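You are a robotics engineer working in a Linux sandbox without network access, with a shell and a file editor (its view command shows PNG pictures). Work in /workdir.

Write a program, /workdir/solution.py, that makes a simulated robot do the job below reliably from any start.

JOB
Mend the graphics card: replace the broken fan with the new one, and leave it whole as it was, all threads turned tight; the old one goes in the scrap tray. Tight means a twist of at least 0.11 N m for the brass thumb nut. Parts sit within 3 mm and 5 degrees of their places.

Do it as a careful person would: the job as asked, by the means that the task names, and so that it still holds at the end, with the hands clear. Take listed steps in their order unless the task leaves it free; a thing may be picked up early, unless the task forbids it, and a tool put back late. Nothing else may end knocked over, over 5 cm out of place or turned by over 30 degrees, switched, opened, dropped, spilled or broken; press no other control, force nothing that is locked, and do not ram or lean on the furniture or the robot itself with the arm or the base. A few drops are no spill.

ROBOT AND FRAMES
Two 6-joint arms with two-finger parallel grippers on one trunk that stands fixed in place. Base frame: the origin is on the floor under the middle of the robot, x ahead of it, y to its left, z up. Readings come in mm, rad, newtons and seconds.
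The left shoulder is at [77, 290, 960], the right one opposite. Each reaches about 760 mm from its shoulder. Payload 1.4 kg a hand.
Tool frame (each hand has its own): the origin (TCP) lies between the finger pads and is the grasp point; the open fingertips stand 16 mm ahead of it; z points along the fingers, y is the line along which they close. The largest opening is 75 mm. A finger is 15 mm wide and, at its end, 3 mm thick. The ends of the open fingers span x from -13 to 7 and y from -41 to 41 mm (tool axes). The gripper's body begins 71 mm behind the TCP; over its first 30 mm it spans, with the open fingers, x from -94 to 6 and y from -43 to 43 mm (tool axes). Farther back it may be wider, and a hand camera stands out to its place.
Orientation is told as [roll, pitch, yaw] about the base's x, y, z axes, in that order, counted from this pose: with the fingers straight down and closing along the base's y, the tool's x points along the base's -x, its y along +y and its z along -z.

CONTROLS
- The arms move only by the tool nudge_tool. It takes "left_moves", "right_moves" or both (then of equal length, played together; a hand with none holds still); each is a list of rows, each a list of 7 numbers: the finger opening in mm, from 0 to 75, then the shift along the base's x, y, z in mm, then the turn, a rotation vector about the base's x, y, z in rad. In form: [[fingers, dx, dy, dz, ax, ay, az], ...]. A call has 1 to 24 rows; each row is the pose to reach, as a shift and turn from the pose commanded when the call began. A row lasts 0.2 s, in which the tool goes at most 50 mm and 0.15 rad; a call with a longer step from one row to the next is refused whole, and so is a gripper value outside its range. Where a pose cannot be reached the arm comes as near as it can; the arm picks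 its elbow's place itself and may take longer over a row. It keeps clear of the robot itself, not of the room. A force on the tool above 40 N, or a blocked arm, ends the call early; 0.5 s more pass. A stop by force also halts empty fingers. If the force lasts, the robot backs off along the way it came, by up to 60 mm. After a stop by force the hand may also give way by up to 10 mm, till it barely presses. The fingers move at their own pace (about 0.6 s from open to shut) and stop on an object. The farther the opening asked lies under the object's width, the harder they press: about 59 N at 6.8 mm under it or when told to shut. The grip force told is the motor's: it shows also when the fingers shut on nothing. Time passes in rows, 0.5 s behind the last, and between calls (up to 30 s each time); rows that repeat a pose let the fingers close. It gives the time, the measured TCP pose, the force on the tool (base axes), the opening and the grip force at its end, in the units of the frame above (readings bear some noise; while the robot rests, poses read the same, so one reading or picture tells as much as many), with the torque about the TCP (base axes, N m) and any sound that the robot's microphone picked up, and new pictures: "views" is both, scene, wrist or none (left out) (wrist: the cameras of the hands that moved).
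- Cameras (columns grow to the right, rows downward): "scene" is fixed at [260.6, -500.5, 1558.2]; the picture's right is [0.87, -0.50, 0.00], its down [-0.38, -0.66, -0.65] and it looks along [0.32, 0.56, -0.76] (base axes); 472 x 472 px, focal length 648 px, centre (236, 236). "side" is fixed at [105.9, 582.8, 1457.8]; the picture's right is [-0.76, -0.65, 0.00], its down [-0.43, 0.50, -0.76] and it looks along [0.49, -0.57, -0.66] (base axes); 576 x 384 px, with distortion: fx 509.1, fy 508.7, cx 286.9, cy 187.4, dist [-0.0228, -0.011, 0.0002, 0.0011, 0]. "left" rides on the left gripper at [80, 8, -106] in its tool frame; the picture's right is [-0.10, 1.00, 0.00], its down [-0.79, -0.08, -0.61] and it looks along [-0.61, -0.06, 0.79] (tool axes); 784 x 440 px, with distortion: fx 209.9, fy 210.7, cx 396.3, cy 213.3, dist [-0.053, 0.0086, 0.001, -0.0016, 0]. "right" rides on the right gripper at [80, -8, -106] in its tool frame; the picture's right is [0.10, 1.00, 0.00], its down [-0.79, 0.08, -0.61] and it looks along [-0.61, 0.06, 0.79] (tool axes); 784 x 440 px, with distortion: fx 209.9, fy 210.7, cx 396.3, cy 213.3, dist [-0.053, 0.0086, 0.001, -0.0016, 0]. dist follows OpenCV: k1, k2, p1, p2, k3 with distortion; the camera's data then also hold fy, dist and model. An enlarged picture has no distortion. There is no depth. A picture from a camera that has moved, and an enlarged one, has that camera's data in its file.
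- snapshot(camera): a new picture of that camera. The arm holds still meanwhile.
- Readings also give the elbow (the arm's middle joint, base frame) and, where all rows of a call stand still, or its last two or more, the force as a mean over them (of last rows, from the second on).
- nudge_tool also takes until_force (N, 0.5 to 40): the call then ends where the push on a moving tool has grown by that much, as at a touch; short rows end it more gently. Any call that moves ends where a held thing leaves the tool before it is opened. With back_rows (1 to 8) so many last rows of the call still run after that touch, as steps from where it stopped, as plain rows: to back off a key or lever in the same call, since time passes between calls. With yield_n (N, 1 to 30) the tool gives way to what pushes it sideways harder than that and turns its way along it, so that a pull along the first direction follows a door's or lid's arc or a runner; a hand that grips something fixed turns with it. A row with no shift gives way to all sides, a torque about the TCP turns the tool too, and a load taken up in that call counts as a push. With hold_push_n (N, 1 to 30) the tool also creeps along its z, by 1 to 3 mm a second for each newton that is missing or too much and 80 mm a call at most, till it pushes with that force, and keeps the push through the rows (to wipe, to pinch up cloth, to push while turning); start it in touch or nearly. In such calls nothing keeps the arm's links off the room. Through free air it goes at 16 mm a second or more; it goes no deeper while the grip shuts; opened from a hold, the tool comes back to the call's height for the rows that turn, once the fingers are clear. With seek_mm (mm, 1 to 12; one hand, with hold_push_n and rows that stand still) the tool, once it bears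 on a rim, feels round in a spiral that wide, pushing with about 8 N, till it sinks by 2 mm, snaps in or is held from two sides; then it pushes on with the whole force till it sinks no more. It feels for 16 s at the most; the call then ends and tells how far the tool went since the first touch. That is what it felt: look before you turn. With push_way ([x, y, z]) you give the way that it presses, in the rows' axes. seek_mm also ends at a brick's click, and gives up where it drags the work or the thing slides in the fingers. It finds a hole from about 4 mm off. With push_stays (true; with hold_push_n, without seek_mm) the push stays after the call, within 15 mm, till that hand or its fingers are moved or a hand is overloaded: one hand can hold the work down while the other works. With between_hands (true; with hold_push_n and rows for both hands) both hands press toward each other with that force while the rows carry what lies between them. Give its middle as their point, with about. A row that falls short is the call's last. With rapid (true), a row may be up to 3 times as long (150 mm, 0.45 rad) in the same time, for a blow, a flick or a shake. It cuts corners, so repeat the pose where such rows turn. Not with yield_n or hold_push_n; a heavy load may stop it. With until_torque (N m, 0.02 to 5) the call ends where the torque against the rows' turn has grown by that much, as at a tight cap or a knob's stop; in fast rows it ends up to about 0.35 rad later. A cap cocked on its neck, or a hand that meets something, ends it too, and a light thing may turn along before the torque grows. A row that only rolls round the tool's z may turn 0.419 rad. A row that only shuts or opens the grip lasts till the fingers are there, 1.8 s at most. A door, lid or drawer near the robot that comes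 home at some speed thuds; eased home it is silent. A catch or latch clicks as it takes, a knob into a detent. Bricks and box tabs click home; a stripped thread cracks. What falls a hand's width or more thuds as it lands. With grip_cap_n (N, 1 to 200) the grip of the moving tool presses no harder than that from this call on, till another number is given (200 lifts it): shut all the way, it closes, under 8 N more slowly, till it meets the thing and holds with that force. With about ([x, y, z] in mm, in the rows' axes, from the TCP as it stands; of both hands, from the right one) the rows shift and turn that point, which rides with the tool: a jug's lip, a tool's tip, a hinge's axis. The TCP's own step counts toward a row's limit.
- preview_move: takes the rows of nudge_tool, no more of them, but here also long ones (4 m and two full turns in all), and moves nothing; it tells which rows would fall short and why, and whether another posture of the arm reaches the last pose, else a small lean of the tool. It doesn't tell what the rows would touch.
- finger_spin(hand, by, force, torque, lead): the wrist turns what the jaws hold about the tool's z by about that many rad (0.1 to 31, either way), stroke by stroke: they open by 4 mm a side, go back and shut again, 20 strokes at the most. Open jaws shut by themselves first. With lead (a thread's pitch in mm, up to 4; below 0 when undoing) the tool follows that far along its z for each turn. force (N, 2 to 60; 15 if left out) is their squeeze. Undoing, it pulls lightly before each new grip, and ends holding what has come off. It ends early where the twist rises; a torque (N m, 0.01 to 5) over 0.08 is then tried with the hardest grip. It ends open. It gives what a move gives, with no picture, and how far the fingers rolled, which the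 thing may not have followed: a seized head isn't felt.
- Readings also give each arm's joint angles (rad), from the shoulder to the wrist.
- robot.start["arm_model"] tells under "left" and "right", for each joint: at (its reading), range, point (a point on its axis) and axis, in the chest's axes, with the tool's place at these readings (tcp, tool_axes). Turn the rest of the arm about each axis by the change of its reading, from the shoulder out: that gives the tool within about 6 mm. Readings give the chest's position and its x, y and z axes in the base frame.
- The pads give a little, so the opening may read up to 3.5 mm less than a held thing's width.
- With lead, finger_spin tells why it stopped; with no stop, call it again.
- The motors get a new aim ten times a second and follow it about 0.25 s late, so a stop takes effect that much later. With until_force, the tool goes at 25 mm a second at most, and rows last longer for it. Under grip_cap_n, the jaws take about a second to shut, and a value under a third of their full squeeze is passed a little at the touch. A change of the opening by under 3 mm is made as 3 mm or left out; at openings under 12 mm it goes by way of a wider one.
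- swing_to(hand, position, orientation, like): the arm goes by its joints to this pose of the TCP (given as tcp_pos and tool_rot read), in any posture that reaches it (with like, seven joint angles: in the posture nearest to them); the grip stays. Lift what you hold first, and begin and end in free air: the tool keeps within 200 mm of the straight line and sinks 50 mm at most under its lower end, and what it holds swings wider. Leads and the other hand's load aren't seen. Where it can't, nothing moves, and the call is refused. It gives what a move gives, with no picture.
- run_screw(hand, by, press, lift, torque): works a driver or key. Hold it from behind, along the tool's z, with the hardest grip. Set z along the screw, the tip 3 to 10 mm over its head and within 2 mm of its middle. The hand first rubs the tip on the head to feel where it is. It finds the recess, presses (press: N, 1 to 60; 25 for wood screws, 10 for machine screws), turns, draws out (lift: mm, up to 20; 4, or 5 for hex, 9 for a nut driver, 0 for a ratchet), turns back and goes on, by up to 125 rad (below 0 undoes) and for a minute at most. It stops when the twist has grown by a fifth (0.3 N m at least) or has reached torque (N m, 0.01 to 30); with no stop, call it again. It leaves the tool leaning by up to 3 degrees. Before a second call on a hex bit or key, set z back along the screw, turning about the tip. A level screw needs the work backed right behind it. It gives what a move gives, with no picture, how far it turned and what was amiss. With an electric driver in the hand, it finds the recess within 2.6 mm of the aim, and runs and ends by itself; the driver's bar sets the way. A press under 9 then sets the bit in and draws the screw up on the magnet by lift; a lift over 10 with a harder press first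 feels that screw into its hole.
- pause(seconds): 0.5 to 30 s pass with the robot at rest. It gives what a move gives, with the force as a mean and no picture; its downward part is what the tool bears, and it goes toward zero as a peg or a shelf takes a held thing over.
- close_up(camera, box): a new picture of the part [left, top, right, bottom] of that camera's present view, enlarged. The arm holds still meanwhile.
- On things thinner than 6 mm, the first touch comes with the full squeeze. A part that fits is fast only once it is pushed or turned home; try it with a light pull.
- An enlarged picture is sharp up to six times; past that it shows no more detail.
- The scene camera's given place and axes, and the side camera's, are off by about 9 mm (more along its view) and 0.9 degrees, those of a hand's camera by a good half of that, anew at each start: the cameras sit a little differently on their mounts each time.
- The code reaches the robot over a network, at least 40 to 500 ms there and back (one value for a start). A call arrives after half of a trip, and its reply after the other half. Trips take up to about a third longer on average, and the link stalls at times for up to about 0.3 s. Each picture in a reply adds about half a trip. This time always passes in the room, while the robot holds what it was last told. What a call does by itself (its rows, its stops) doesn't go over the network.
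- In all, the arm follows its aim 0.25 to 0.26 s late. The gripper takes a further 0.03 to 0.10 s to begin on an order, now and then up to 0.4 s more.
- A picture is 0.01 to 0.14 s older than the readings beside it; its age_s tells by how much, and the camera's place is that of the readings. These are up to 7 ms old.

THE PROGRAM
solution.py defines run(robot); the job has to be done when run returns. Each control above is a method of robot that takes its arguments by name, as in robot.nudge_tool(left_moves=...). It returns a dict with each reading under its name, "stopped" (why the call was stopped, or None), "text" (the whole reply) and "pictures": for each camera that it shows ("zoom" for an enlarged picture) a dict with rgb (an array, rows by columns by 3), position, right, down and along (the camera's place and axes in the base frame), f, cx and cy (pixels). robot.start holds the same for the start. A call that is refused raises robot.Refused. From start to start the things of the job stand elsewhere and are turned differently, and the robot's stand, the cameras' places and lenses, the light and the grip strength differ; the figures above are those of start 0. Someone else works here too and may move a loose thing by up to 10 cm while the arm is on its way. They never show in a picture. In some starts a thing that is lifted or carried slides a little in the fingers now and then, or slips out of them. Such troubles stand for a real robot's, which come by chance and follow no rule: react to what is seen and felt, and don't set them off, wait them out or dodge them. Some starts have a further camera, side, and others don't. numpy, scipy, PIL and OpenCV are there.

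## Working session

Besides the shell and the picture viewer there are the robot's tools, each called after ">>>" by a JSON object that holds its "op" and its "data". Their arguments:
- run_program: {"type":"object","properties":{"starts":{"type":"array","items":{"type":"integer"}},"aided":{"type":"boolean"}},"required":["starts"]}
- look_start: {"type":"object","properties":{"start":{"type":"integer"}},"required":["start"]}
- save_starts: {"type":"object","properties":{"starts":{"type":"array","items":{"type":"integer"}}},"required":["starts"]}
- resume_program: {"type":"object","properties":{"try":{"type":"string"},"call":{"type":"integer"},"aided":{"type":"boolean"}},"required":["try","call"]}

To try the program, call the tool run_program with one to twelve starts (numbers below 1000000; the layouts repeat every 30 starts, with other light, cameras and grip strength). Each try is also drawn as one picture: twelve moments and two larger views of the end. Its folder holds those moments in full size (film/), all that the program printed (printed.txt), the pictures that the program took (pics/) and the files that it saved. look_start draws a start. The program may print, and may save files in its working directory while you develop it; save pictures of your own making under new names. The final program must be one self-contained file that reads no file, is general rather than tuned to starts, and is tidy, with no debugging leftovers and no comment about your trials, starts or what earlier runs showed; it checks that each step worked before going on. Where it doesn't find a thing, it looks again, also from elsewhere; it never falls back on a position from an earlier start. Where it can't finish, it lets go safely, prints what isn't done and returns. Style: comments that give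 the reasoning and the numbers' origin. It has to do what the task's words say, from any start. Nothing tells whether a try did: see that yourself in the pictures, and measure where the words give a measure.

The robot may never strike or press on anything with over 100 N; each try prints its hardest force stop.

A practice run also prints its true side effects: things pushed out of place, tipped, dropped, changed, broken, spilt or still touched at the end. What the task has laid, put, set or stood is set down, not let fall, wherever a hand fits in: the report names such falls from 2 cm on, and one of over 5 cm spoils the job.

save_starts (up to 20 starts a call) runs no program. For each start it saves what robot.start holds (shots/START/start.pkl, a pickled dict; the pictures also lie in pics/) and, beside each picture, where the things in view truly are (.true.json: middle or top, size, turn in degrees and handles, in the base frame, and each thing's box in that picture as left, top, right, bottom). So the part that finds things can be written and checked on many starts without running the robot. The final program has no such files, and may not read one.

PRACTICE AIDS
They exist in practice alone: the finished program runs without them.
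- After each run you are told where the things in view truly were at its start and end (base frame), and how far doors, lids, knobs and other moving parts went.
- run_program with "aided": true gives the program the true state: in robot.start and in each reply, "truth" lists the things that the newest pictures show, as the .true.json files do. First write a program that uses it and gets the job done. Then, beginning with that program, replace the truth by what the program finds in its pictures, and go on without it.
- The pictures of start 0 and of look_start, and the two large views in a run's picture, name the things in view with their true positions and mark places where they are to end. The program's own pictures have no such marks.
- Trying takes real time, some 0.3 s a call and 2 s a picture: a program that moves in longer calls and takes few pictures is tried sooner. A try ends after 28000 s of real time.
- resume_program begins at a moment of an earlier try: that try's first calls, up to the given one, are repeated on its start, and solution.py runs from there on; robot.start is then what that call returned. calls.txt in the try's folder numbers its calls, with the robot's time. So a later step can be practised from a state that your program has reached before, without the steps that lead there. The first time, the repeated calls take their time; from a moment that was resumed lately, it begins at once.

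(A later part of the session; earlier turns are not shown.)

>>> {"op": "run_program", "data": {"starts": [83,5,7,75,77,23,37,45,65,17,15,53], "aided": true}}

```text
start 83: the program ran to its end; ended at 1093 s after 554 calls; force stops 0; side effects: none; picture: runs/029_start83/film.png
truly, at the start (base frame, mm): graphics card middle [538.0, 81.0, 760.0], turned -100.0 degrees; blue fan middle [544.0, 99.0, 764.0], turned -100.0 degrees; new fan middle [353.0, -50.0, 745.0], turned 51.0 degrees; fan shroud middle [539.0, 72.0, 763.0], turned -100.0 degrees; brass thumb nut middle [551.0, 138.0, 780.0], turned -100.0 degrees; brass thumb nut middle [528.0, 6.0, 780.0], turned -100.0 degrees; broken fan middle [534.0, 44.0, 764.0], turned -100.0 degrees; scrap tray top [448.0, -257.0, 744.0], turned -38.0 degrees; scrap tray middle [448.0, -257.0, 753.0], turned -38.0 degrees
truly, at the end (base frame, mm): graphics card middle [536.0, 86.0, 760.0], turned -99.0 degrees; blue fan middle [543.0, 104.0, 764.0], turned -99.0 degrees; new fan middle [533.0, 49.0, 764.0], turned -10.0 degrees; fan shroud middle [538.0, 77.0, 763.0], turned -100.0 degrees; brass thumb nut middle [549.0, 143.0, 780.0], turned -30.0 degrees; brass thumb nut middle [527.0, 11.0, 780.0], turned -132.0 degrees; broken fan middle [449.0, -254.0, 749.0], turned -180.0 degrees; scrap tray top [448.0, -257.0, 744.0], turned -38.0 degrees; scrap tray middle [448.0, -257.0, 753.0], turned -38.0 degrees
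Trying to screw on the thumb nut at the card's end: the thumb nut at the card's end is not where it was.
The fan is replaced, both nuts are tight, and the broken fan is in the scrap tray.
calls 554 sim 1093.2 real 1828

start 5: the program ran to its end; ended at 1185 s after 639 calls; force stops 0; side effects: none; picture: runs/029_start5/film.png
truly, at the start (base frame, mm): graphics card middle [555.0, 151.0, 760.0], turned -131.0 degrees; blue fan middle [570.0, 163.0, 764.0], turned -131.0 degrees; new fan middle [525.0, -223.0, 745.0], turned 167.0 degrees; fan shroud middle [552.0, 142.0, 763.0], turned -131.0 degrees; brass thumb nut middle [595.0, 193.0, 780.0], turned -131.0 degrees; brass thumb nut middle [508.0, 91.0, 780.0], turned -131.0 degrees; broken fan middle [534.0, 121.0, 764.0], turned -131.0 degrees; scrap tray top [670.0, -150.0, 744.0], turned -90.0 degrees; scrap tray middle [670.0, -150.0, 753.0], turned -90.0 degrees
truly, at the end (base frame, mm): graphics card middle [539.0, 143.0, 760.0], turned -133.0 degrees; blue fan middle [555.0, 155.0, 764.0], turned -133.0 degrees; new fan middle [517.0, 114.0, 764.0], turned -133.0 degrees; fan shroud middle [536.0, 135.0, 763.0], turned -133.0 degrees; brass thumb nut middle [581.0, 184.0, 780.0], turned -169.0 degrees; brass thumb nut middle [490.0, 85.0, 780.0], turned -70.0 degrees; broken fan middle [667.0, -152.0, 749.0], turned -1.0 degrees; scrap tray top [670.0, -150.0, 744.0], turned -90.0 degrees
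Trying to bring the card within reach: the left arm stopped: stopped in row 24 (left hand): the held thing left the tool; the commanded pose is now the measured one.
Trying to put the card back: the left arm stopped: stopped in row 19 (left hand): the held thing left the tool; the commanded pose is now the measured one.
The fan is replaced, both nuts are tight, and the broken fan is in the scrap tray.
calls 639 sim 1184.6 real 1994

start 7: the program ran to its end; ended at 1052 s after 456 calls; force stops 0; side effects: none; picture: runs/029_start7/film.png
truly, at the start (base frame, mm): graphics card middle [496.0, 115.0, 760.0], turned -70.0 degrees; blue fan middle [492.0, 134.0, 764.0], turned -70.0 degrees; new fan middle [327.0, 146.0, 745.0], turned 122.0 degrees; fan shroud middle [502.0, 108.0, 763.0], turned -70.0 degrees; brass thumb nut middle [478.0, 171.0, 780.0], turned -70.0 degrees; brass thumb nut middle [525.0, 45.0, 780.0], turned -70.0 degrees; broken fan middle [511.0, 82.0, 764.0], turned -70.0 degrees; scrap tray top [374.0, -131.0, 744.0], turned 13.0 degrees; scrap tray middle [374.0, -131.0, 753.0], turned 13.0 degrees; leaflet middle [731.0, 196.0, 873.0], turned -84.0 degrees
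truly, at the end (base frame, mm): graphics card middle [445.0, 118.0, 760.0], turned -118.0 degrees; blue fan middle [456.0, 133.0, 764.0], turned -118.0 degrees; new fan middle [430.0, 84.0, 764.0], turned 62.0 degrees; fan shroud middle [443.0, 109.0, 763.0], turned -118.0 degrees; brass thumb nut middle [523.0, 322.0, 748.0], turned -68.0 degrees; brass thumb nut middle [412.0, 49.0, 780.0], turned -101.0 degrees; broken fan middle [385.0, -129.0, 749.0], turned -148.0 degrees; scrap tray top [374.0, -131.0, 744.0], turned 13.0 degrees; scrap tray middle [374.0, -131.0, 753.0], turned 13.0 degrees
Trying to screw on the thumb nut by the bracket: the thumb nut by the bracket has moved.
Trying to screw on the thumb nut by the bracket: the thumb nut by the bracket is out of reach.
Trying to screw on the thumb nut by the bracket: the thumb nut by the bracket is out of reach.
Trying to screw on the thumb nut by the bracket: the thumb nut by the bracket is out of reach.
Trying to screw on the thumb nut by the bracket: the thumb nut by the bracket is out of reach.
Trying to screw on the thumb nut by the bracket: the thumb nut by the bracket is out of reach.
Trying to screw on the thumb nut by the bracket: the thumb nut by the bracket is out of reach.
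Trying to screw on the thumb nut by the bracket: the thumb nut by the bracket is out of reach.
Not done: screw on the thumb nut by the bracket; put the card back; take the hands clear
calls 456 sim 1051.6 real 1664

start 75: the program ran to its end; ended at 1156 s after 519 calls; force stops 0; side effects: none; picture: runs/029_start75/film.png
truly, at the start (base frame, mm): graphics card middle [412.0, 116.0, 760.0], turned -54.0 degrees; blue fan middle [403.0, 133.0, 764.0], turned -54.0 degrees; new fan middle [370.0, -179.0, 745.0], turned -123.0 degrees; fan shroud middle [420.0, 110.0, 763.0], turned -54.0 degrees; brass thumb nut middle [380.0, 164.0, 780.0], turned -54.0 degrees; brass thumb nut middle [459.0, 56.0, 780.0], turned -54.0 degrees; broken fan middle [436.0, 88.0, 764.0], turned -54.0 degrees; scrap tray top [520.0, -100.0, 744.0], turned -90.0 degrees; scrap tray middle [520.0, -100.0, 753.0], turned -90.0 degrees
truly, at the end (base frame, mm): graphics card middle [405.0, 114.0, 760.0], turned -54.0 degrees; blue fan middle [396.0, 131.0, 764.0], turned -54.0 degrees; new fan middle [429.0, 86.0, 764.0], turned -144.0 degrees; fan shroud middle [413.0, 109.0, 763.0], turned -54.0 degrees; brass thumb nut middle [373.0, 163.0, 780.0], turned 56.0 degrees; brass thumb nut middle [453.0, 55.0, 780.0], turned 2.0 degrees; broken fan middle [525.0, -105.0, 749.0], turned -30.0 degrees; scrap tray top [520.0, -100.0, 744.0], turned -90.0 degrees; scrap tray middle [520.0, -100.0, 753.0], turned -90.0 degrees; leaflet middle [675.0, 260.0, 873.0], turned -91.0 degrees
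The fan is replaced, both nuts are tight, and the broken fan is in the scrap tray.
calls 519 sim 1155.4 real 1782

start 77: the program ran to its end; ended at 1010 s after 562 calls; force stops 0; side effects: none; picture: runs/029_start77/film.png
truly, at the start (base frame, mm): graphics card middle [510.0, 346.0, 760.0], turned -103.0 degrees; blue fan middle [517.0, 364.0, 764.0], turned -103.0 degrees; new fan middle [333.0, 108.0, 745.0], turned -134.0 degrees; fan shroud middle [511.0, 337.0, 763.0], turned -103.0 degrees; brass thumb nut middle [526.0, 402.0, 780.0], turned -103.0 degrees; brass thumb nut middle [496.0, 271.0, 780.0], turned -103.0 degrees; broken fan middle [505.0, 309.0, 764.0], turned -103.0 degrees; scrap tray top [379.0, -10.0, 744.0], turned -166.0 degrees; scrap tray middle [379.0, -10.0, 753.0], turned -166.0 degrees
truly, at the end (base frame, mm): graphics card middle [507.0, 348.0, 760.0], turned -104.0 degrees; blue fan middle [515.0, 365.0, 764.0], turned -104.0 degrees; new fan middle [501.0, 311.0, 764.0], turned -14.0 degrees; fan shroud middle [508.0, 339.0, 763.0], turned -104.0 degrees; brass thumb nut middle [523.0, 403.0, 780.0], turned -96.0 degrees; brass thumb nut middle [492.0, 273.0, 780.0], turned -134.0 degrees; broken fan middle [382.0, -11.0, 749.0], turned 149.0 degrees; scrap tray top [379.0, -10.0, 744.0], turned -166.0 degrees; scrap tray middle [379.0, -10.0, 753.0], turned -166.0 degrees
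The fan is replaced, both nuts are tight, and the broken fan is in the scrap tray.
calls 562 sim 1010.2 real 1799

start 23: the program ran to its end; ended at 1126 s after 547 calls; force stops 0; side effects: none; picture: runs/029_start23/film.png
truly, at the start (base frame, mm): graphics card middle [538.0, 81.0, 760.0], turned -100.0 degrees; blue fan middle [544.0, 99.0, 764.0], turned -100.0 degrees; new fan middle [353.0, -50.0, 745.0], turned 51.0 degrees; fan shroud middle [539.0, 72.0, 763.0], turned -100.0 degrees; brass thumb nut middle [551.0, 138.0, 780.0], turned -100.0 degrees; brass thumb nut middle [528.0, 6.0, 780.0], turned -100.0 degrees; broken fan middle [534.0, 44.0, 764.0], turned -100.0 degrees; scrap tray top [448.0, -257.0, 744.0], turned -38.0 degrees; scrap tray middle [448.0, -257.0, 753.0], turned -38.0 degrees; leaflet middle [762.0, 8.0, 873.0], turned -81.0 degrees
truly, at the end (base frame, mm): graphics card middle [533.0, 81.0, 760.0], turned -100.0 degrees; blue fan middle [539.0, 99.0, 764.0], turned -100.0 degrees; new fan middle [530.0, 45.0, 764.0], turned -10.0 degrees; fan shroud middle [535.0, 72.0, 763.0], turned -100.0 degrees; brass thumb nut middle [546.0, 138.0, 780.0], turned -38.0 degrees; brass thumb nut middle [522.0, 6.0, 780.0], turned -129.0 degrees; broken fan middle [450.0, -255.0, 749.0], turned -180.0 degrees; scrap tray top [448.0, -257.0, 744.0], turned -38.0 degrees; scrap tray middle [448.0, -257.0, 753.0], turned -38.0 degrees
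The fan is replaced, both nuts are tight, and the broken fan is in the scrap tray.
calls 547 sim 1125.9 real 1846

start 37: the program ran to its end; ended at 999 s after 531 calls; force stops 0; side effects: none; picture: runs/029_start37/film.png
truly, at the start (base frame, mm): graphics card middle [496.0, 115.0, 760.0], turned -70.0 degrees; blue fan middle [492.0, 135.0, 764.0], turned -70.0 degrees; new fan middle [327.0, 146.0, 745.0], turned 122.0 degrees; fan shroud middle [502.0, 108.0, 763.0], turned -70.0 degrees; brass thumb nut middle [478.0, 171.0, 780.0], turned -70.0 degrees; brass thumb nut middle [525.0, 45.0, 780.0], turned -70.0 degrees; broken fan middle [511.0, 82.0, 764.0], turned -70.0 degrees; scrap tray top [374.0, -131.0, 744.0], turned 13.0 degrees; scrap tray middle [374.0, -131.0, 753.0], turned 13.0 degrees; leaflet middle [731.0, 197.0, 873.0], turned -84.0 degrees
truly, at the end (base frame, mm): graphics card middle [504.0, 122.0, 760.0], turned -69.0 degrees; blue fan middle [500.0, 140.0, 764.0], turned -69.0 degrees; new fan middle [520.0, 88.0, 764.0], turned 111.0 degrees; fan shroud middle [511.0, 114.0, 763.0], turned -69.0 degrees; brass thumb nut middle [486.0, 177.0, 780.0], turned -13.0 degrees; brass thumb nut middle [533.0, 52.0, 780.0], turned -56.0 degrees; broken fan middle [373.0, -136.0, 749.0], turned -148.0 degrees; scrap tray top [379.0, -136.0, 744.0], turned 13.0 degrees; scrap tray middle [379.0, -136.0, 753.0], turned 13.0 degrees
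The fan is replaced, both nuts are tight, and the broken fan is in the scrap tray.
calls 531 sim 998.6 real 1766

start 45: the program ran to its end; ended at 1087 s after 544 calls; force stops 0; side effects: none; picture: runs/029_start45/film.png
truly, at the start (base frame, mm): graphics card middle [412.0, 116.0, 760.0], turned -54.0 degrees; blue fan middle [403.0, 133.0, 764.0], turned -54.0 degrees; new fan middle [370.0, -179.0, 745.0], turned -123.0 degrees; fan shroud middle [420.0, 110.0, 763.0], turned -54.0 degrees; brass thumb nut middle [380.0, 164.0, 780.0], turned -54.0 degrees; brass thumb nut middle [459.0, 56.0, 780.0], turned -54.0 degrees; broken fan middle [436.0, 88.0, 764.0], turned -54.0 degrees; scrap tray top [520.0, -100.0, 744.0], turned -90.0 degrees; scrap tray middle [520.0, -100.0, 753.0], turned -90.0 degrees; leaflet middle [675.0, 260.0, 873.0], turned -91.0 degrees
truly, at the end (base frame, mm): graphics card middle [403.0, 115.0, 760.0], turned -54.0 degrees; blue fan middle [395.0, 132.0, 764.0], turned -54.0 degrees; new fan middle [427.0, 87.0, 764.0], turned -54.0 degrees; fan shroud middle [411.0, 110.0, 763.0], turned -55.0 degrees; brass thumb nut middle [372.0, 164.0, 780.0], turned 8.0 degrees; brass thumb nut middle [450.0, 55.0, 780.0], turned -49.0 degrees; broken fan middle [524.0, -103.0, 749.0], turned -148.0 degrees; scrap tray top [520.0, -100.0, 744.0], turned -90.0 degrees; scrap tray middle [520.0, -100.0, 753.0], turned -90.0 degrees; leaflet middle [675.0, 260.0, 873.0], turned -91.0 degrees
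Trying to fit the new fan: the new fan is not where it was.
The fan is replaced, both nuts are tight, and the broken fan is in the scrap tray.
calls 544 sim 1087.2 real 1756

start 65: the program ran to its end; ended at 1386 s after 633 calls; force stops 0; side effects: none; picture: runs/029_start65/film.png
truly, at the start (base frame, mm): graphics card middle [555.0, 151.0, 760.0], turned -131.0 degrees; blue fan middle [570.0, 163.0, 764.0], turned -131.0 degrees; new fan middle [525.0, -223.0, 745.0], turned 167.0 degrees; fan shroud middle [552.0, 142.0, 763.0], turned -131.0 degrees; brass thumb nut middle [595.0, 193.0, 780.0], turned -131.0 degrees; brass thumb nut middle [508.0, 91.0, 780.0], turned -131.0 degrees; broken fan middle [534.0, 121.0, 764.0], turned -131.0 degrees; scrap tray top [670.0, -150.0, 744.0], turned -90.0 degrees; scrap tray middle [670.0, -150.0, 753.0], turned -90.0 degrees
truly, at the end (base frame, mm): graphics card middle [541.0, 145.0, 760.0], turned -132.0 degrees; blue fan middle [556.0, 156.0, 764.0], turned -132.0 degrees; new fan middle [519.0, 115.0, 764.0], turned -42.0 degrees; fan shroud middle [537.0, 135.0, 763.0], turned -132.0 degrees; brass thumb nut middle [582.0, 186.0, 780.0], turned -22.0 degrees; brass thumb nut middle [492.0, 87.0, 780.0], turned -156.0 degrees; broken fan middle [676.0, -148.0, 749.0], turned -90.0 degrees; scrap tray top [670.0, -150.0, 744.0], turned -90.0 degrees
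Trying to fit the new fan: the new fan has moved.
The fan is replaced, both nuts are tight, and the broken fan is in the scrap tray.
calls 633 sim 1385.6 real 2070

start 17: the program ran to its end; ended at 1170 s after 563 calls; force stops 0; side effects: none; picture: runs/029_start17/film.png
truly, at the start (base frame, mm): graphics card middle [510.0, 346.0, 760.0], turned -103.0 degrees; blue fan middle [517.0, 364.0, 764.0], turned -103.0 degrees; new fan middle [333.0, 108.0, 745.0], turned -134.0 degrees; fan shroud middle [511.0, 337.0, 763.0], turned -103.0 degrees; brass thumb nut middle [525.0, 402.0, 780.0], turned -103.0 degrees; brass thumb nut middle [496.0, 272.0, 780.0], turned -103.0 degrees; broken fan middle [505.0, 310.0, 764.0], turned -103.0 degrees; scrap tray top [379.0, -10.0, 744.0], turned -166.0 degrees; scrap tray middle [379.0, -10.0, 753.0], turned -166.0 degrees
truly, at the end (base frame, mm): graphics card middle [507.0, 343.0, 760.0], turned -104.0 degrees; blue fan middle [514.0, 361.0, 764.0], turned -104.0 degrees; new fan middle [501.0, 307.0, 764.0], turned -14.0 degrees; fan shroud middle [508.0, 333.0, 763.0], turned -104.0 degrees; brass thumb nut middle [523.0, 399.0, 780.0], turned -93.0 degrees; brass thumb nut middle [492.0, 269.0, 780.0], turned -126.0 degrees; broken fan middle [381.0, -13.0, 749.0], turned 150.0 degrees; scrap tray top [379.0, -10.0, 744.0], turned -166.0 degrees; scrap tray middle [379.0, -10.0, 753.0], turned -166.0 degrees
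The fan is replaced, both nuts are tight, and the broken fan is in the scrap tray.
calls 563 sim 1170.1 real 1964

start 15: the program ran to its end; ended at 1151 s after 547 calls; force stops 0; side effects: none; picture: runs/029_start15/film.png
truly, at the start (base frame, mm): graphics card middle [412.0, 116.0, 760.0], turned -54.0 degrees; blue fan middle [403.0, 133.0, 764.0], turned -54.0 degrees; new fan middle [370.0, -178.0, 745.0], turned -123.0 degrees; fan shroud middle [420.0, 111.0, 763.0], turned -54.0 degrees; brass thumb nut middle [380.0, 165.0, 780.0], turned -54.0 degrees; brass thumb nut middle [459.0, 56.0, 780.0], turned -54.0 degrees; broken fan middle [436.0, 88.0, 764.0], turned -54.0 degrees; scrap tray top [520.0, -100.0, 744.0], turned -90.0 degrees; scrap tray middle [520.0, -100.0, 753.0], turned -90.0 degrees; leaflet middle [675.0, 260.0, 873.0], turned -91.0 degrees
truly, at the end (base frame, mm): graphics card middle [409.0, 114.0, 760.0], turned -54.0 degrees; blue fan middle [400.0, 132.0, 764.0], turned -54.0 degrees; new fan middle [432.0, 87.0, 764.0], turned -144.0 degrees; fan shroud middle [416.0, 110.0, 763.0], turned -54.0 degrees; brass thumb nut middle [377.0, 163.0, 780.0], turned 6.0 degrees; brass thumb nut middle [456.0, 55.0, 780.0], turned -45.0 degrees; broken fan middle [524.0, -105.0, 749.0], turned -30.0 degrees; scrap tray top [520.0, -100.0, 744.0], turned -90.0 degrees; scrap tray middle [520.0, -100.0, 753.0], turned -90.0 degrees; leaflet middle [675.0, 260.0, 873.0], turned -91.0 degrees
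The fan is replaced, both nuts are tight, and the broken fan is in the scrap tray.
calls 547 sim 1150.8 real 1875

start 53: the program ran to its end; ended at 1480 s after 1230 calls; force stops 0; side effects: none; picture: runs/029_start53/film.png
truly, at the start (base frame, mm): graphics card middle [538.0, 81.0, 760.0], turned -100.0 degrees; blue fan middle [544.0, 99.0, 764.0], turned -100.0 degrees; new fan middle [353.0, -50.0, 745.0], turned 51.0 degrees; fan shroud middle [539.0, 72.0, 763.0], turned -100.0 degrees; brass thumb nut middle [551.0, 138.0, 780.0], turned -100.0 degrees; brass thumb nut middle [528.0, 6.0, 780.0], turned -100.0 degrees; broken fan middle [534.0, 44.0, 764.0], turned -100.0 degrees; scrap tray top [448.0, -257.0, 744.0], turned -38.0 degrees; scrap tray middle [448.0, -257.0, 753.0], turned -38.0 degrees
truly, at the end (base frame, mm): graphics card middle [460.0, 68.0, 760.0], turned -153.0 degrees; blue fan middle [478.0, 74.0, 764.0], turned -153.0 degrees; new fan middle [428.0, 49.0, 764.0], turned -63.0 degrees; fan shroud middle [454.0, 61.0, 763.0], turned -153.0 degrees; brass thumb nut middle [497.0, 270.0, 748.0], turned -91.0 degrees; brass thumb nut middle [394.0, 31.0, 780.0], turned 154.0 degrees; broken fan middle [449.0, -256.0, 749.0], turned 179.0 degrees; scrap tray top [448.0, -257.0, 744.0], turned -38.0 degrees; scrap tray middle [448.0, -257.0, 753.0], turned -38.0 degrees
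Trying to bring the card within reach: the right arm stopped: stopped in row 11 (right hand): the held thing left the tool; the commanded pose is now the measured one.
Trying to screw on the thumb nut at the card's end: the thumb nut at the card's end does not go onto its pins.
Trying to screw on the thumb nut at the card's end: the thumb nut at the card's end bears only 0.07 N m.
Trying to screw on the thumb nut at the card's end: the left arm cannot reach [385.  41. 842.].
Trying to screw on the thumb nut at the card's end: the left arm cannot reach [384.  40. 842.].
Trying to screw on the thumb nut at the card's end: the left arm cannot reach [383.  38. 864.].
Trying to screw on the thumb nut at the card's end: the left arm cannot reach [383.  37. 864.].
Trying to screw on the thumb nut at the card's end: the left arm cannot reach [384.  36. 867.].
Trying to screw on the thumb nut at the card's end: the left arm cannot reach [384.  35. 868.].
Not done: screw on the thumb nut at the card's end; screw on the thumb nut by the bracket; put the card back; take the hands clear
calls 1230 sim 1479.9 real 2500
```

```bash
cd /workdir; cat f.sh seg.sh; ./f.sh 029_start7 200 | tail -32
```

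```text
#!/bin/bash
grep -v "fit \|travelled\|settle" runs/$1/trace.txt | cut -c1-${2:-165}
#!/bin/bash
awk -F'[][ ]' -v a=$2 -v b=$3 '$2>=a && $2<=b' /workdir/runs/$1/trace.txt | grep -v "${4:-settle}" | sed 's/ lead .*//' | cut -c1-${5:-160}
[412 913.2]    turned [-4.  1.] rise 0.96 roll -2.0 F [3.4, -4.2, -0.8] T [-0.23, -0.08, 0.1] gap 14.3 lead [-0.4 -0.9  0.1 -1.1  1.1 -1.3]
[416 923.5]    rise pred 0.96 stud [400.6  47.9] yaw [-117.9    0.6] cd [ 4.  -1.3] truth@416 [502, 265, 748, -70, 0] [415, 49, 781, 39, 0]
[417 928.6]    turned [-4.  1.] rise 0.45 roll -2.0 F [1.6, -4.3, 0.7] T [-0.18, -0.1, 0.09] gap 14.5 lead [-0.6 -1.1  0.3 -1.2  0.7 -1.4]
[422 940.2]    rise pred 0.45 stud [400.6  47.3] yaw [-118.4    0.6] cd [ 4.  -0.8] truth@422 [502, 265, 748, -70, 0] [415, 49, 781, 169, 0]
[423 944.2]    turned [-2.58  1.  ] rise 0.12 roll -0.57 F [6.5, -6.3, 0.2] T [-0.04, -0.2, 0.06] gap 14.5 lead [ 0.2 -1.  -0.3 -0.4  0.6 -1.2]
[424 945.9]    turned [-0.15 10.  ] rise 0.1 roll -0.72 F [4.7, -2.5, 1.3] T [-0.19, 0.0, 0.05] gap 14.5 lead [ 0.3  0.1 -0.5 -0.6  0.6 -1.1]
[425 947.7]    turned [-0.15 10.  ] rise 0.08 roll -0.87 F [5.4, -4.3, 2.8] T [0.07, 0.14, 0.09] gap 14.5 lead [ 0.3 -0.2  0.2 -1.2  0.2 -0.9]
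[426 949.5]    turned [-0.15 10.  ] rise 0.06 roll -1.02 F [6.3, -5.5, 2.8] T [0.22, 0.32, 0.07] gap 14.6 lead [ 0.3  0.   0.1 -1.4 -0.7 -0.5]
[427 951.3]    turned [-0.15 10.  ] rise 0.04 roll -1.17 F [4.9, -3.6, 1.6] T [0.13, 0.17, 0.09] gap 14.6 lead [ 0.3 -0.1  0.3 -1.4 -0.9 -0.9]
[428 953.0]    turned [-0.15 10.  ] rise 0.02 roll -1.32 F [5.7, -4.7, 0.9] T [0.17, 0.24, 0.04] gap 14.6 lead [ 0.3  0.3 -0.2 -1.1 -1.  -0.7]
[429 954.8]    turned [-0.15 10.  ] rise 0.01 roll -1.47 F [5.7, -3.4, 2.1] T [0.21, 0.22, 0.09] gap 14.6 lead [ 0.2  0.1  0.1 -1.3 -1.2 -1. ]
[430 956.6]    turned [-0.15 10.  ] rise 0.0 roll -1.62 F [3.5, -4.6, 1.6] T [0.24, 0.23, 0.09] gap 14.6 lead [-0.3  0.2  0.1 -1.4 -1.2 -1. ]
[431 958.4]    turned [-0.15 10.  ] rise 0.0 roll -1.77 F [3.6, -5.6, 2.3] T [0.32, 0.25, 0.1] gap 14.6 lead [-0.6 -0.2  0.9 -2.2 -1.3 -0.9]
[432 960.1]    turned [-0.15 10.  ] rise 0.0 roll -1.92 F [1.7, -4.7, 4.4] T [0.47, 0.21, 0.07] gap 14.6 lead [-0.7  0.2  0.2 -1.5 -1.  -0.7]
[436 970.4]    rise pred 0.0 stud [398.8  47.6] yaw [-118.7    0.5] cd [ 4. -1.] truth@436 [502, 265, 748, -70, 0] [413, 49, 780, -56, 0]
[437 972.2]    turned [-0.15 10.  ] rise 0.0 roll 1.85 F [-5.7, 3.0, 4.7] T [0.15, 0.07, 0.09] gap 14.3 lead [-0.2  2.4 -1.  -0.2 -0.3 -0.8]
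[438 973.9]    turned [-0.15 10.  ] rise 0.0 roll 1.71 F [-4.7, 1.0, 5.5] T [0.35, 0.25, 0.11] gap 14.5 lead [-0.2  2.8 -1.3 -0.1 -0.3 -1.3]
[439 975.7]    turned [-0.15 10.  ] rise 0.0 roll 1.57 F [-4.9, 1.6, 4.8] T [0.4, 0.21, 0.11] gap 14.5 lead [-0.2  2.6 -1.  -0.4 -0.6 -1.4]
[440 977.5]    turned [-0.15 10.  ] rise 0.0 roll 1.44 F [-5.8, 3.1, 5.2] T [0.38, 0.17, 0.19] gap 14.5 lead [ 0.1  2.7 -1.2 -0.3 -0.5 -1.7]
[441 979.2]    turned [-0.15 10.  ] rise 0.0 roll 1.31 F [-5.7, 3.0, 4.4] T [0.38, 0.18, 0.26] gap 14.5 lead [ 0.5  2.4 -0.7 -0.8 -0.4 -1.9]
[442 981.0]    turned [-0.15 10.  ] rise 0.0 roll 1.19 F [-5.6, 3.4, 5.5] T [0.38, 0.18, 0.31] gap 14.5 lead [ 0.6  2.7 -1.2 -0.3 -0.5 -2.3]
[443 984.5] CHECKPOINT screw on the thumb nut by the bracket
[443 984.5]   pick left thumb nut by the bracket lean 0 roll -0.33 stretch 0.88 strain 0
[446 989.6]    saw thumb nut by the bracket [518.9 321.8 745.1  36.  111.5]  truth@446 [523, 322, 748, -68, 0] [412, 49, 780, -101, 0]
[446 989.6] TROUBLE the thumb nut by the bracket has moved
[447 994.9] TROUBLE the thumb nut by the bracket is out of reach
[448 1001.9] TROUBLE the thumb nut by the bracket is out of reach
[449 1008.9] TROUBLE the thumb nut by the bracket is out of reach
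[450 1016.0] TROUBLE the thumb nut by the bracket is out of reach
[451 1023.1] TROUBLE the thumb nut by the bracket is out of reach
[452 1030.2] TROUBLE the thumb nut by the bracket is out of reach
[453 1037.3] TROUBLE the thumb nut by the bracket is out of reach
```

```bash
cd /workdir; grep -n "CHECKPOINT\|TROUBLE" runs/029_start53/trace.txt | cut -c1-200
```

```text
1:[0 []] CHECKPOINT find the card, the new fan and the tray
24:[21 27.4] CHECKPOINT bring the card within reach
38:[43 56.8] TROUBLE the right arm stopped: stopped in row 11 (right hand): the held thing left the tool; the commanded pose is now the measured one
68:[75 113.8] CHECKPOINT take off the thumb nut at the card's end
129:[233 350.6] CHECKPOINT take off the thumb nut by the bracket
190:[368 566.5] CHECKPOINT take off the shroud
206:[395 603.5] CHECKPOINT put the broken fan in the scrap tray
229:[415 639.6] CHECKPOINT fit the new fan
427:[586 800.1] CHECKPOINT fit the shroud
612:[744 936.4] CHECKPOINT screw on the thumb nut at the card's end
870:[969 1128.9] TROUBLE the thumb nut at the card's end does not go onto its pins
1059:[1220 1455.6] TROUBLE the thumb nut at the card's end bears only 0.07 N m
1060:[1221 1459.2] TROUBLE the left arm cannot reach [385.  41. 842.]
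1061:[1222 1462.5] TROUBLE the left arm cannot reach [384.  40. 842.]
1062:[1223 1465.7] TROUBLE the left arm cannot reach [383.  38. 864.]
1063:[1224 1467.3] TROUBLE the left arm cannot reach [383.  37. 864.]
1064:[1225 1468.7] TROUBLE the left arm cannot reach [384.  36. 867.]
1065:[1226 1470.1] TROUBLE the left arm cannot reach [384.  35. 868.]
```

```bash
cd /workdir; ./seg.sh 029_start7 443 460 xx 220; ./seg.sh 029_start53 0 135 "xx" 200 | cut -c1-200 | head -100
```

```text
[443 984.5] CHECKPOINT screw on the thumb nut by the bracket
[443 984.5]   pick left thumb nut by the bracket lean 0 roll -0.33 stretch 0.88 strain 0
[444 989.6]    travelled left [489. 265. 822.] miss [ 1.4 -5.3  4.3 -0.1 -0.5 -0.4]
[445 989.6]      fit  the bracket span 7.5 n 0/74 0.00 FAIL [ 4.5 -0.3  0.   0.   0.  -3.4] 0.1s
[446 989.6]      fit  the bracket span 33 n 0/50 0.00 FAIL [-24.9  25.9  16.    0.    0.    0. ] 0.1s
[446 989.6]      fit  the bracket span 33 n 52/74 0.70  [-18.8 -30.8  55.5 -23.  -61.5  82.3] 0.2s
[446 989.6]    saw thumb nut by the bracket [518.9 321.8 745.1  36.  111.5]  truth@446 [523, 322, 748, -68, 0] [412, 49, 780, -101, 0]
[446 989.6] TROUBLE the thumb nut by the bracket has moved
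[447 994.9] TROUBLE the thumb nut by the bracket is out of reach
[448 1001.9] TROUBLE the thumb nut by the bracket is out of reach
[449 1008.9] TROUBLE the thumb nut by the bracket is out of reach
[450 1016.0] TROUBLE the thumb nut by the bracket is out of reach
[451 1023.1] TROUBLE the thumb nut by the bracket is out of reach
[452 1030.2] TROUBLE the thumb nut by the bracket is out of reach
[453 1037.3] TROUBLE the thumb nut by the bracket is out of reach
[455 1049.3]    travelled left [270. 360. 950.] miss [ 0.6 -0.4 -1.9 -0.1  0.2  0.2]
[456 1051.6]    travelled right [ 270. -360.  950.] miss [-4.   2.  -2.8  0.4  0.6  0.1]
[0 []] CHECKPOINT find the card, the new fan and the tray
[1 2.8]    travelled left [270. 360. 950.] miss [-1.5  0.6 -1.9  0.2  0.4 -0. ]
[2 6.8]    travelled right [ 270. -360.  950.] miss [ 0.8  1.5  0.2  0.5 -0.3 -0. ]
[3 6.8]   hand-eye left True [-0.6  2.   0.7  0.7 -0.3 -0.3]
[4 6.8]   hand-eye right True [ 3.9 -3.9 -7.3 -0.2  0.3 -0.3]
[5 10.6]    travelled right [ 350. -300. 1000.] miss [-0.8  0.3 -2.4  0.2  0.1  0. ]
[7 10.6]      fit card span 20.0 n 57/311 0.18 FAIL [-26.3  58.7 -29.3   0.   -1.9 117.5] 0.5s
[8 10.6]      fit card span 20.0 n 98/313 0.31 FAIL [-95.9  11.6  27.6  -2.1  -2.1 105.5] 0.5s
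[9 10.6]      fit card span 20.0 n 120/366 0.33 FAIL [-18.6 -39.6   2.7   3.4   3.5 -62.5] 0.6s
[9 10.6]   scan right card False  truth@9 [539, 72, 763, -100, 0]
[10 10.6]      fit new fan span 20.0 n 155/159 0.97  [ 22.4  53.8 -49.   -3.2  -0.7 -38.8] 0.2s
[10 10.6]   scan right new fan True [356.1 -42.1 750.  -38.6   0. ] truth@10 [353, -50, 745, 51, 0]
[11 10.6]      fit scrap tray span 35.0 n 70/122 0.57  [-37.8 -10.7  -5.9  -6.   -1.9 -40. ] 0.5s
[11 10.6]   scan right scrap tray True [ 459.7 -238.7  766.   -39.8    0. ] truth@11 [448, -257, 753, -38, 0]
[12 17.0]    travelled right [ 270. -360.  950.] miss [ 0.6 -0.1  2.8 -0.1 -0.9  0.4]
[14 17.0]      fit card span 20.0 n 65/311 0.21 FAIL [-38.9  37.6 -12.9   6.4   4.3 142.2] 0.5s
[14 17.0]   scan right card False  truth@14 [539, 72, 763, -100, 0]
[15 19.8]    travelled right [ 270. -360.  950.] miss [-0.2 -0.4 -0.2  0.   0.1 -0.1]
[16 23.0]    travelled left [ 350.  300. 1000.] miss [-1.  -0.2  0.4  0.  -0.2  0. ]
[18 23.0]      fit card span 20.0 n 74/357 0.21 FAIL [-34.7  -1.3 -13.1   5.7  -0.2 127. ] 0.4s
[19 23.0]      fit card span 20.0 n 309/341 0.91  [ -56.8    0.1   16.3    3.2   -1.8 -101.4] 0.4s
[19 23.0]   scan left card True [ 532.7   68.2  772.  -100.9    0. ] truth@19 [539, 72, 763, -100, 0]
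[20 27.4]    travelled left [270. 360. 950.] miss [ 1.5 -0.5  2.9 -0.2 -0.9 -0.2]
[21 27.4] CHECKPOINT bring the card within reach
[21 27.4]   pick right card lean 40 roll 0.74 stretch 0.936 strain 48
[22 29.8]    travelled left [270. 360. 950.] miss [ 0.4  0.7  0.5  0.2 -0.1 -0.1]
[24 37.0]    travelled right [529.  51. 834.] miss [ 0.3 -0.3 -0.6 -0.1  0.4 -0.3]
[25 37.0]      fit card span 7.5 n 164/380 0.43 FAIL [ 3.6  0.8  6.2 -0.1  0.7  1.6] 0.1s
[26 37.0]      fit card span 33 n 353/387 0.91  [-18.3   0.2   6.6  -0.4   0.6   1.6] 1.1s
[26 37.0]    saw card [ 543.3   78.9  772.1 -100.2    0.4] learnt truth@26 [539, 72, 763, -100, 0]
[28 40.1]      fit card span 7.5 n 317/362 0.88  [ 0.1  0.1 -0.3  0.3 -0.  -0.2] 0.1s
[28 40.1]    saw card [ 543.4   78.6  771.9 -100.5    0.1] learnt truth@28 [539, 72, 763, -100, 0]
[28 40.1]    settle 0 [-0.9  1.7 -2.8 -0.2 -0.3  0.1]
[30 42.7]      fit card span 7.5 n 251/348 0.72  [-1.  -0.6  0.5  0.1  0.1  0.1] 0.1s
[30 42.7]    saw card [ 543.4   78.7  772.2 -100.5    0.2] learnt truth@30 [539, 72, 763, -100, 0]
[40 50.8]    settle 10 [ 1.2  0.6  1.  -0.3 -0.1 -0. ]
[42 56.0]    reply stopped in row 11 (right hand): the held thing left the tool; the commanded pose is now the measured one ['stopped in row 11 (right hand): the held thing left the tool; the commande
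[43 56.8] TROUBLE the right arm stopped: stopped in row 11 (right hand): the held thing left the tool; the commanded pose is now the measured one
[43 56.8]   let_go [ 543.8   77.5  797.8 -100.6    0.4] F [1.4, 0.1, 0.3] T [0.0, 0.0, -0.02] gap 0.0
[47 61.3]      fit card span 20.0 n 347/400 0.87  [12.8  0.   1.9  0.1  0.3 -0.6] 0.4s
[47 61.3]   scan right card True [ 536.2   76.5  772.  -101.4    0. ] truth@47 [531, 68, 763, -101, 0]
[47 61.3]   pick right card lean 40 roll 0.72 stretch 0.948 strain 51
[48 65.0]    travelled right [533.  60. 834.] miss [ 1.   0.6  1.5  0.1 -0.2  0. ]
[49 65.0]      fit card span 7.5 n 349/377 0.93  [ 2.9  0.  -0.3 -0.2  0.   0. ] 0.1s
[49 65.0]    saw card [ 535.9   73.7  771.8 -101.4    0.2] learnt truth@49 [531, 68, 763, -101, 0]
[51 66.9]      fit card span 7.5 n 316/361 0.88  [ 0.4  0.9 -0.5  0.1  0.  -0.1] 0.1s
[51 66.9]    saw card [ 536.7   73.1  771.6 -101.5    0.1] learnt truth@51 [531, 68, 763, -101, 0]
[52 67.8]    settle 1 [ 1.2 -0.   1.1  0.  -0.2 -0. ]
[54 70.0]      fit card span 7.5 n 240/339 0.71  [-0.5  0.2  0.2  0.2  0.1  0. ] 0.1s
[54 70.0]    saw card [ 536.6   73.3  771.8 -101.5    0.2] learnt truth@54 [531, 68, 763, -101, 0]
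[58 73.6]    settle 4 [-0.5 -0.6 -1.1  0.1 -0.  -0.5]
[60 78.2]   picked [ 531.2   69.2  776.8 -101.5    1.8] F [1.9, 1.2, -7.6] T [0.14, -0.12, -0.02] gap 58.5
[60 78.2]   set_down right card [ 460.   130.   772.  -121.4    0. ]
[61 81.8]    travelled right [451. 115. 804.] miss [ 9.6 11.5 19.9  2.8 -2.2  0.3]
[62 81.8]      fit card span 4.5 n 221/310 0.71  [ 0.  -0.2  1.   0.   0.3  0. ] 0.0s
[63 85.7]   let_go [ 454.3  125.2  773.2 -121.4    1.5] F [-7.1, -6.8, 8.9] T [-0.37, -0.08, -0.04] gap 58.5
[67 96.6]    travelled right [ 270. -360.  950.] miss [ 1.6  1.   1.4  0.1 -0.8  0. ]
[68 101.2]    travelled left [454. 125. 872.] miss [ 4.4 -1.2  4.7 -0.6 -1.3 -0.9]
[69 101.2]      fit card span 7.5 n 63/350 0.18 FAIL [-2.5  4.1 -2.9 -1.3  1.   0.6] 0.1s
[70 101.2]      fit card span 33 n 349/359 0.97  [17.5 -9.  -7.3 -0.3 -0.9  0.2] 1.0s
[70 101.2]    saw card [ 440.9  124.5  771.8 -119.3    0.1] learnt truth@70 [448, 117, 763, -121, 0]
[71 106.4]    travelled left [465. 168. 832.] miss [ 4.1  0.3  6.5 -1.  -0.1 -0.8]
[72 106.4]      fit card span 7.5 n 395/412 0.96  [-2.3 -1.7 -0.2  0.1  0.2  0.4] 0.1s
[72 106.4]    saw card [ 441.1  127.2  771.8 -119.2    0. ] learnt truth@72 [448, 117, 763, -121, 0]
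[74 113.8]    travelled left [417.  84. 832.] miss [ 2.5  2.1  5.3  1.  -0.2 -0.5]
[75 113.8]      fit card span 7.5 n 408/430 0.95  [ 2.5 -1.3 -0.3  0.   0.1 -0.6] 0.1s
[75 113.8]    saw card [ 440.3  125.7  771.6 -119.7    0.1] learnt truth@75 [448, 117, 763, -121, 0]
[75 113.8] CHECKPOINT take off the thumb nut at the card's end
[77 123.9]    travelled left [407.  68. 821.] miss [ 1.2 -0.   5.1 -0.8  1.1 -0.6]
[78 123.9]      fit card span 7.5 n 278/285 0.98  [-0.6 -1.3  0.4 -0.  -0.   0.5] 0.1s
[78 123.9]    saw card [ 440.2  126.   772.  -119.6    0.1] learnt truth@78 [448, 117, 763, -121, 0]
[78 123.9]    settle 0 [ 0.9  0.9 -4.5 -0.9  1.1 -0.2]
[89 134.1]    settle 10 [ 2.8 -4.   2.8 -0.6 -0.2  0.6]
[90 135.9]    rise pred 0.0 stud [407.1  67.7] yaw [-119.6    0.1] cd [0. 0.] truth@90 [483, 175, 780, -121, 0] [414, 60, 780, -121, 0]
[91 137.9]    turned [ 0.9 10. ] rise 0.11 roll -1.11 F [-5.2, 4.0, 7.2] T [0.15, 0.35, -0.07] gap 14.4
[92 142.1]    turned [3.11] rise 0.51 roll 2.02 F [5.4, -0.9, 1.7] T [0.08, -0.23, -0.06] gap 14.4
[94 147.3]      fit card span 7.5 n 267/267 1.00  [-0.3  0.4  1.3  0.1  0.1 -0.2] 0.1s
[94 147.3]    settle 0 [-0.  -1.7  5.9 -1.3  1.8 -1. ]
[105 156.9]    settle 10 [-3.6  0.3  1.1 -0.5  1.6 -0.3]
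[106 158.7]    rise pred 0.51 stud [407.3  67.9] yaw [-119.8    0.2] cd [-0.1 -0.2] truth@106 [483, 174, 780, -120, 0] [415, 59, 781, 103, 0]
[107 163.5]    turned [3.99] rise 1.02 roll 2.03 F [5.9, 0.0, -0.2] T [-0.02, -0.14, -0.03] gap 14.4
[109 168.7]      fit card span 7.5 n 260/268 0.97  [0.5 0.6 0.2 0.  0.  0.4] 0.1s
[111 170.4]    settle 2 [-0.4  2.7 -2.   0.1  0.3 -0.4]
[122 180.7]    settle 10 [ 1.5  4.3  1.3 -0.1  0.8 -0.7]
[123 182.6]    rise pred 1.02 stud [408.   66.9] yaw [-119.4    0. ] cd [-0.6  0.5] truth@123 [483, 173, 780, -119, 0] [417, 57, 781, -26, 0]
[124 187.4]    turned [3.96] rise 1.53 roll 2.0 F [5.3, -1.1, -0.5] T [0.14, 0.05, -0.08] gap 14.4
[126 192.4]      fit card span 7.5 n 249/268 0.93  [ 0.5  1.8  0.2 -0.   0.2  0.9] 0.1s
[126 192.4]    settle 0 [ 3.1 -2.7  5.7 -1.   1.2 -1.2]
```

```bash
cd /workdir; ./seg.sh 029_start53 415 586 "fit " 170 | head -90
```

```text
[415 639.6]    saw broken fan [ 455.2 -251.4  751.8  179.3    0.4] learnt truth@415 [449, -256, 749, 179, 0]
[416 644.4]    travelled right [ 270. -360.  950.] miss [ 1.9  0.4  0.3 -0.  -0.1 -0.3]
[417 648.8]    travelled left [449. 125. 872.] miss [ 4.4  0.9  3.  -0.1 -1.5 -0.9]
[418 648.8]    saw card [ 439.1  123.7  772.1 -116.7    0.4] learnt truth@418 [449, 125, 760, -117, 0]
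[419 652.6]    travelled left [461. 168. 832.] miss [ 3.2 -0.3  5.3 -1.2 -0.  -0.7]
[420 652.6]    saw card [ 438.4  124.6  771.4 -116.5    0.5] learnt truth@420 [449, 125, 760, -117, 0]
[422 659.7]    travelled left [416.  80. 831.] miss [ 3.   1.1  7.6  0.7 -0.3 -0.8]
[423 659.7]    saw card [ 438.6  124.6  771.7 -116.8    0.2] learnt truth@423 [449, 125, 760, -117, 0]
[423 659.7]   pick left new fan lean 0 roll 0.18 stretch 0.924 strain 3
[425 666.5]    travelled left [356. -42. 818.] miss [ 1.9  2.6  2.8 -0.8 -0.8 -0.3]
[426 666.5]    saw new fan [349.9 -43.6 751.1 -38.1   0.6] learnt truth@426 [353, -50, 745, 51, 0]
[428 668.6]    saw new fan [349.6 -45.1 750.6 -38.    0.3] learnt truth@428 [353, -50, 745, 51, 0]
[435 674.2]    settle 7 [ 1.6 -1.  -2.1 -0.5 -1.1  0. ]
[437 676.2]    saw new fan [349.6 -45.1 750.1 -38.    0. ] learnt truth@437 [353, -50, 745, 51, 0]
[447 684.5]    settle 10 [-1.5  2.  -0.2 -0.  -0.5  0.1]
[449 689.2]   picked [348.1 -43.5 769.9 -37.9   1.1] F [2.7, -1.7, -3.6] T [0.0, -0.07, -0.09] gap 48.8
[450 693.6]    travelled left [421.  94. 808.] miss [ 2.4 -0.3  6.3 -1.2  0.5 -0.9]
[451 693.6]    on card new fan [-0.1 -4.6 18.8 -0.7  1.3  0.4] truth@451 [429, 93, 782, -27, 2]
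[453 695.2]    on card new fan [ 0.7 -2.8  7.7 -0.3  1.8  0.5] truth@453 [431, 92, 772, -27, 2]
[455 697.0]    settle 2 [-1.2 -2.8  0.9 -1.2  1.1  0.2]
[456 697.0]    on card new fan [-5.   0.9  8.6  0.1  1.7 -0.1] truth@456 [437, 95, 772, -28, 2]
[458 698.8]    settle 2 [ 2.3  2.7  1.8 -0.8  0.9 -0.6]
[459 698.8]    on card new fan [ 4.2 -0.3  7.7  0.5  0.7  0.6] truth@459 [432, 87, 771, -27, 1]
[461 700.5]    settle 2 [-1.4 -1.  -1.9  0.2  0.7 -0. ]
[462 700.5]    on card new fan [-1.1  1.9 12.2  0.3  0.3 -0.1] truth@462 [436, 91, 776, -28, 1]
[464 702.2]    settle 2 [ 1.2  1.9 -0.1 -0.   0.5 -0.8]
[465 702.2]    on card new fan [ 2.1  1.  11.2  0.8  0.3  1. ] truth@465 [434, 89, 775, -26, 1]
[467 704.0]    settle 2 [ 0.8 -0.2  1.9 -1.2  1.   0. ]
[468 704.0]    on card new fan [ 0.8  0.   7.1  0.2  1.5 -0.4] truth@468 [433, 90, 771, -28, 2]
[470 705.8]    settle 2 [-0.4 -2.5  0.3 -0.8  1.1 -1.2]
[471 705.8]    on card new fan [-2.1  0.2  9.9  0.8  1.3  1.5] truth@471 [435, 93, 774, -26, 2]
[473 707.5]    settle 2 [2.8 4.4 0.6 0.3 0.4 0.5]
[474 707.5]    on card new fan [ 6.1  0.1  9.3  0.4 -0.2 -0.7] truth@474 [431, 85, 773, -28, 1]
[476 709.2]    settle 2 [ 1.9 -3.2  4.3 -0.5  0.3 -0.7]
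[478 712.4]    dip [-1.  -1.2 -1.1  1.3 -0.5  0.5] slant [ 0.37 -0.28]
[480 714.8]    on card new fan [-1.5 -0.9  7.2  0.3  0.8  1.4] truth@480 [434, 93, 771, -26, 1]
[482 716.7]    on card new fan [-1.7 -2.1  7.8 -0.3  0.9  1.2] truth@482 [433, 94, 772, -26, 1]
[484 718.6]    settle 2 [1.8 3.7 1.8 0.  0.5 0.4]
[485 718.6]    on card new fan [ 4.2  0.9  8.5  0.2 -0.2 -0.3] truth@485 [432, 86, 772, -28, 1]
[487 720.3]    settle 2 [ 0.4 -1.3  0.3 -1.3  1.5 -1.2]
[488 720.3]    on card new fan [-0.5  0.3 10.7  1.2  2.2  1.3] truth@488 [434, 91, 774, -26, 3]
[490 722.0]    settle 2 [-0.9 -0.3  0.9  0.2  0.7  0.5]
[491 722.0]    on card new fan [-0.9  1.5  8.4  0.5  0.1 -0.5] truth@491 [435, 91, 772, -28, 1]
[493 723.7]    settle 2 [ 0.5 -1.  -0.2 -1.   1.3 -0.5]
[494 723.7]    on card new fan [-0.5 -0.2 10.1  0.8  1.8  0.6] truth@494 [434, 92, 774, -27, 2]
[496 725.5]    settle 2 [1.  0.1 1.3 0.  0.5 0.2]
[497 725.5]    on card new fan [ 1.8  0.4  8.4  0.3 -0.4 -0.5] truth@497 [433, 89, 772, -28, 1]
[499 727.2]    settle 2 [ 1.5 -2.   2.7 -1.   0.8 -0.8]
[500 727.2]    on card new fan [-1.6 -0.7  9.4  0.9  1.8  1.1] truth@500 [434, 93, 773, -27, 2]
[502 729.0]    settle 2 [-1.2 -1.6  0.1 -1.1  1.7  0.3]
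[503 729.0]    on card new fan [-1.3  0.7  9.   0.5  1.8 -0.6] truth@503 [435, 92, 773, -28, 2]
[505 730.7]    settle 2 [ 2.5 -0.1  1.9  0.2  0.3 -1.1]
[507 733.9]    dip [-0.   1.6 -3.5  1.3 -0.6  0.9] slant [ 0.37 -0.29]
[509 736.2]    on card new fan [-0.  -0.8  6.9  0.5  1.4  1.8] truth@509 [433, 92, 771, -26, 2]
[511 738.0]    on card new fan [ 0.4  3.2 11.2  1.   1.2  1.8] truth@511 [436, 89, 775, -26, 2]
[513 739.7]    settle 2 [ 0.   0.9  0.  -0.   0.   0. ]
[514 739.7]    on card new fan [-0.4  1.7  9.8 -0.5  0.5 -0.2] truth@514 [435, 91, 773, -28, 0]
[514 739.7]    settle 0 [-0.3  0.5  0.4 -0.7 -0.2  0.1]
[516 743.1]    dip [-2.5  1.6 -4.2  1.2  0.1  0.8] slant [ 0.37 -0.29]
[518 745.7]    on card new fan [-1.7 -0.9  7.   0.1  0.6  0.9] truth@518 [434, 93, 771, -27, 1]
[520 747.4]    on card new fan [-1.6 -1.   7.3  0.   0.6  1.1] truth@520 [434, 93, 771, -26, 1]
[522 749.1]    settle 2 [-0.9  1.2 -0.5 -1.1  1.3  0.5]
[523 749.1]    on card new fan [ 1.5  1.3 10.8  0.4  1.5 -0.5] truth@523 [434, 89, 774, -28, 2]
[523 749.1]    settle 0 [-0.2  0.1 -0.6 -1.2  1.   0.5]
[525 752.5]    dip [-2.6  0.6 -4.8  1.3 -0.1  0.4] slant [ 0.36 -0.3 ]
[527 755.1]    on card new fan [ 1.9 -0.3  8.3  0.3  2.9 -0.1] truth@527 [433, 90, 772, -28, 3]
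[529 756.8]    on card new fan [ 2.2  1.6 10.4  0.3  2.9 -0.1] truth@529 [434, 88, 774, -28, 3]
[531 758.6]    settle 2 [ 1.1  0.7  1.6 -0.6  0.2 -0.2]
[532 758.6]    on card new fan [-0.1  1.7  8.3 -0.1  0.4  0.3] truth@532 [435, 90, 772, -27, 1]
[533 759.5]    settle 1 [ 0.3 -0.4  0.5 -0.6  0.6 -1.1]
[534 759.5]    on card new fan [-0.1  1.7  9.6  0.4  0.8  1.3] truth@534 [435, 90, 773, -26, 1]
[536 761.2]    settle 2 [ 0.5  1.3  1.4 -0.8  0.6  0.2]
[537 761.2]    on card new fan [ 1.7  2.7  9.9  0.4  1.  -0.1] truth@537 [435, 88, 774, -28, 1]
[539 763.0]    settle 2 [ 1.1  0.9 -0.6 -1.2  1.  -0.3]
[540 763.0]    on card new fan [ 2.6  0.9 10.   0.1  1.6  0.2] truth@540 [433, 88, 774, -27, 1]
[542 764.7]    settle 2 [-1.8 -1.9  1.9 -0.8  0.9 -0.1]
[543 764.7]    on card new fan [-2.8  2.8  8.1  0.4  1.1 -0. ] truth@543 [438, 92, 772, -28, 2]
[545 766.6]    settle 2 [ 0.7  3.6 -0.2 -0.5  1.   0.1]
[546 766.6]    on card new fan [ 4.1  2.5 10.3  0.9  0.9 -0.1] truth@546 [434, 86, 774, -28, 1]
[548 768.3]    settle 2 [-1.4 -1.2  0.7  0.1  0.9 -0.4]
[549 768.3]    on card new fan [-1.5  4.3 10.7  0.9 -0.1  0.4] truth@549 [438, 90, 774, -27, 1]
[551 770.1]    settle 2 [ 2.1  0.7  0.2  0.1  0.3 -0.5]
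[553 773.2]    dip [-2.3 -0.2 -3.4  1.  -0.1  0.5] slant [ 0.37 -0.29]
[555 776.0]    on card new fan [ 2.6 -2.1  7.9 -0.1  1.4  1. ] truth@555 [431, 90, 771, -26, 1]
[557 777.8]    on card new fan [ 2.9  0.6 11.9 -0.   1.3  1.1] truth@557 [433, 88, 775, -26, 1]
[558 778.8]    settle 1 [-0.5 -0.4 -0.5 -1.   0.2 -0.9]
[559 778.8]    on card new fan [-0.9  1.1 11.4 -0.1  0.6  1. ] truth@559 [435, 92, 775, -26, 1]
[561 780.5]    settle 2 [-0.6 -0.8 -0.9 -1.1  0.3 -0.2]
[562 780.5]    on card new fan [-1.7  0.5 11.3  0.   1.8  0.6] truth@562 [435, 93, 775, -27, 2]
[564 782.4]    settle 2 [ 2.3  1.8  1.5 -0.6  0.1 -0.1]
```

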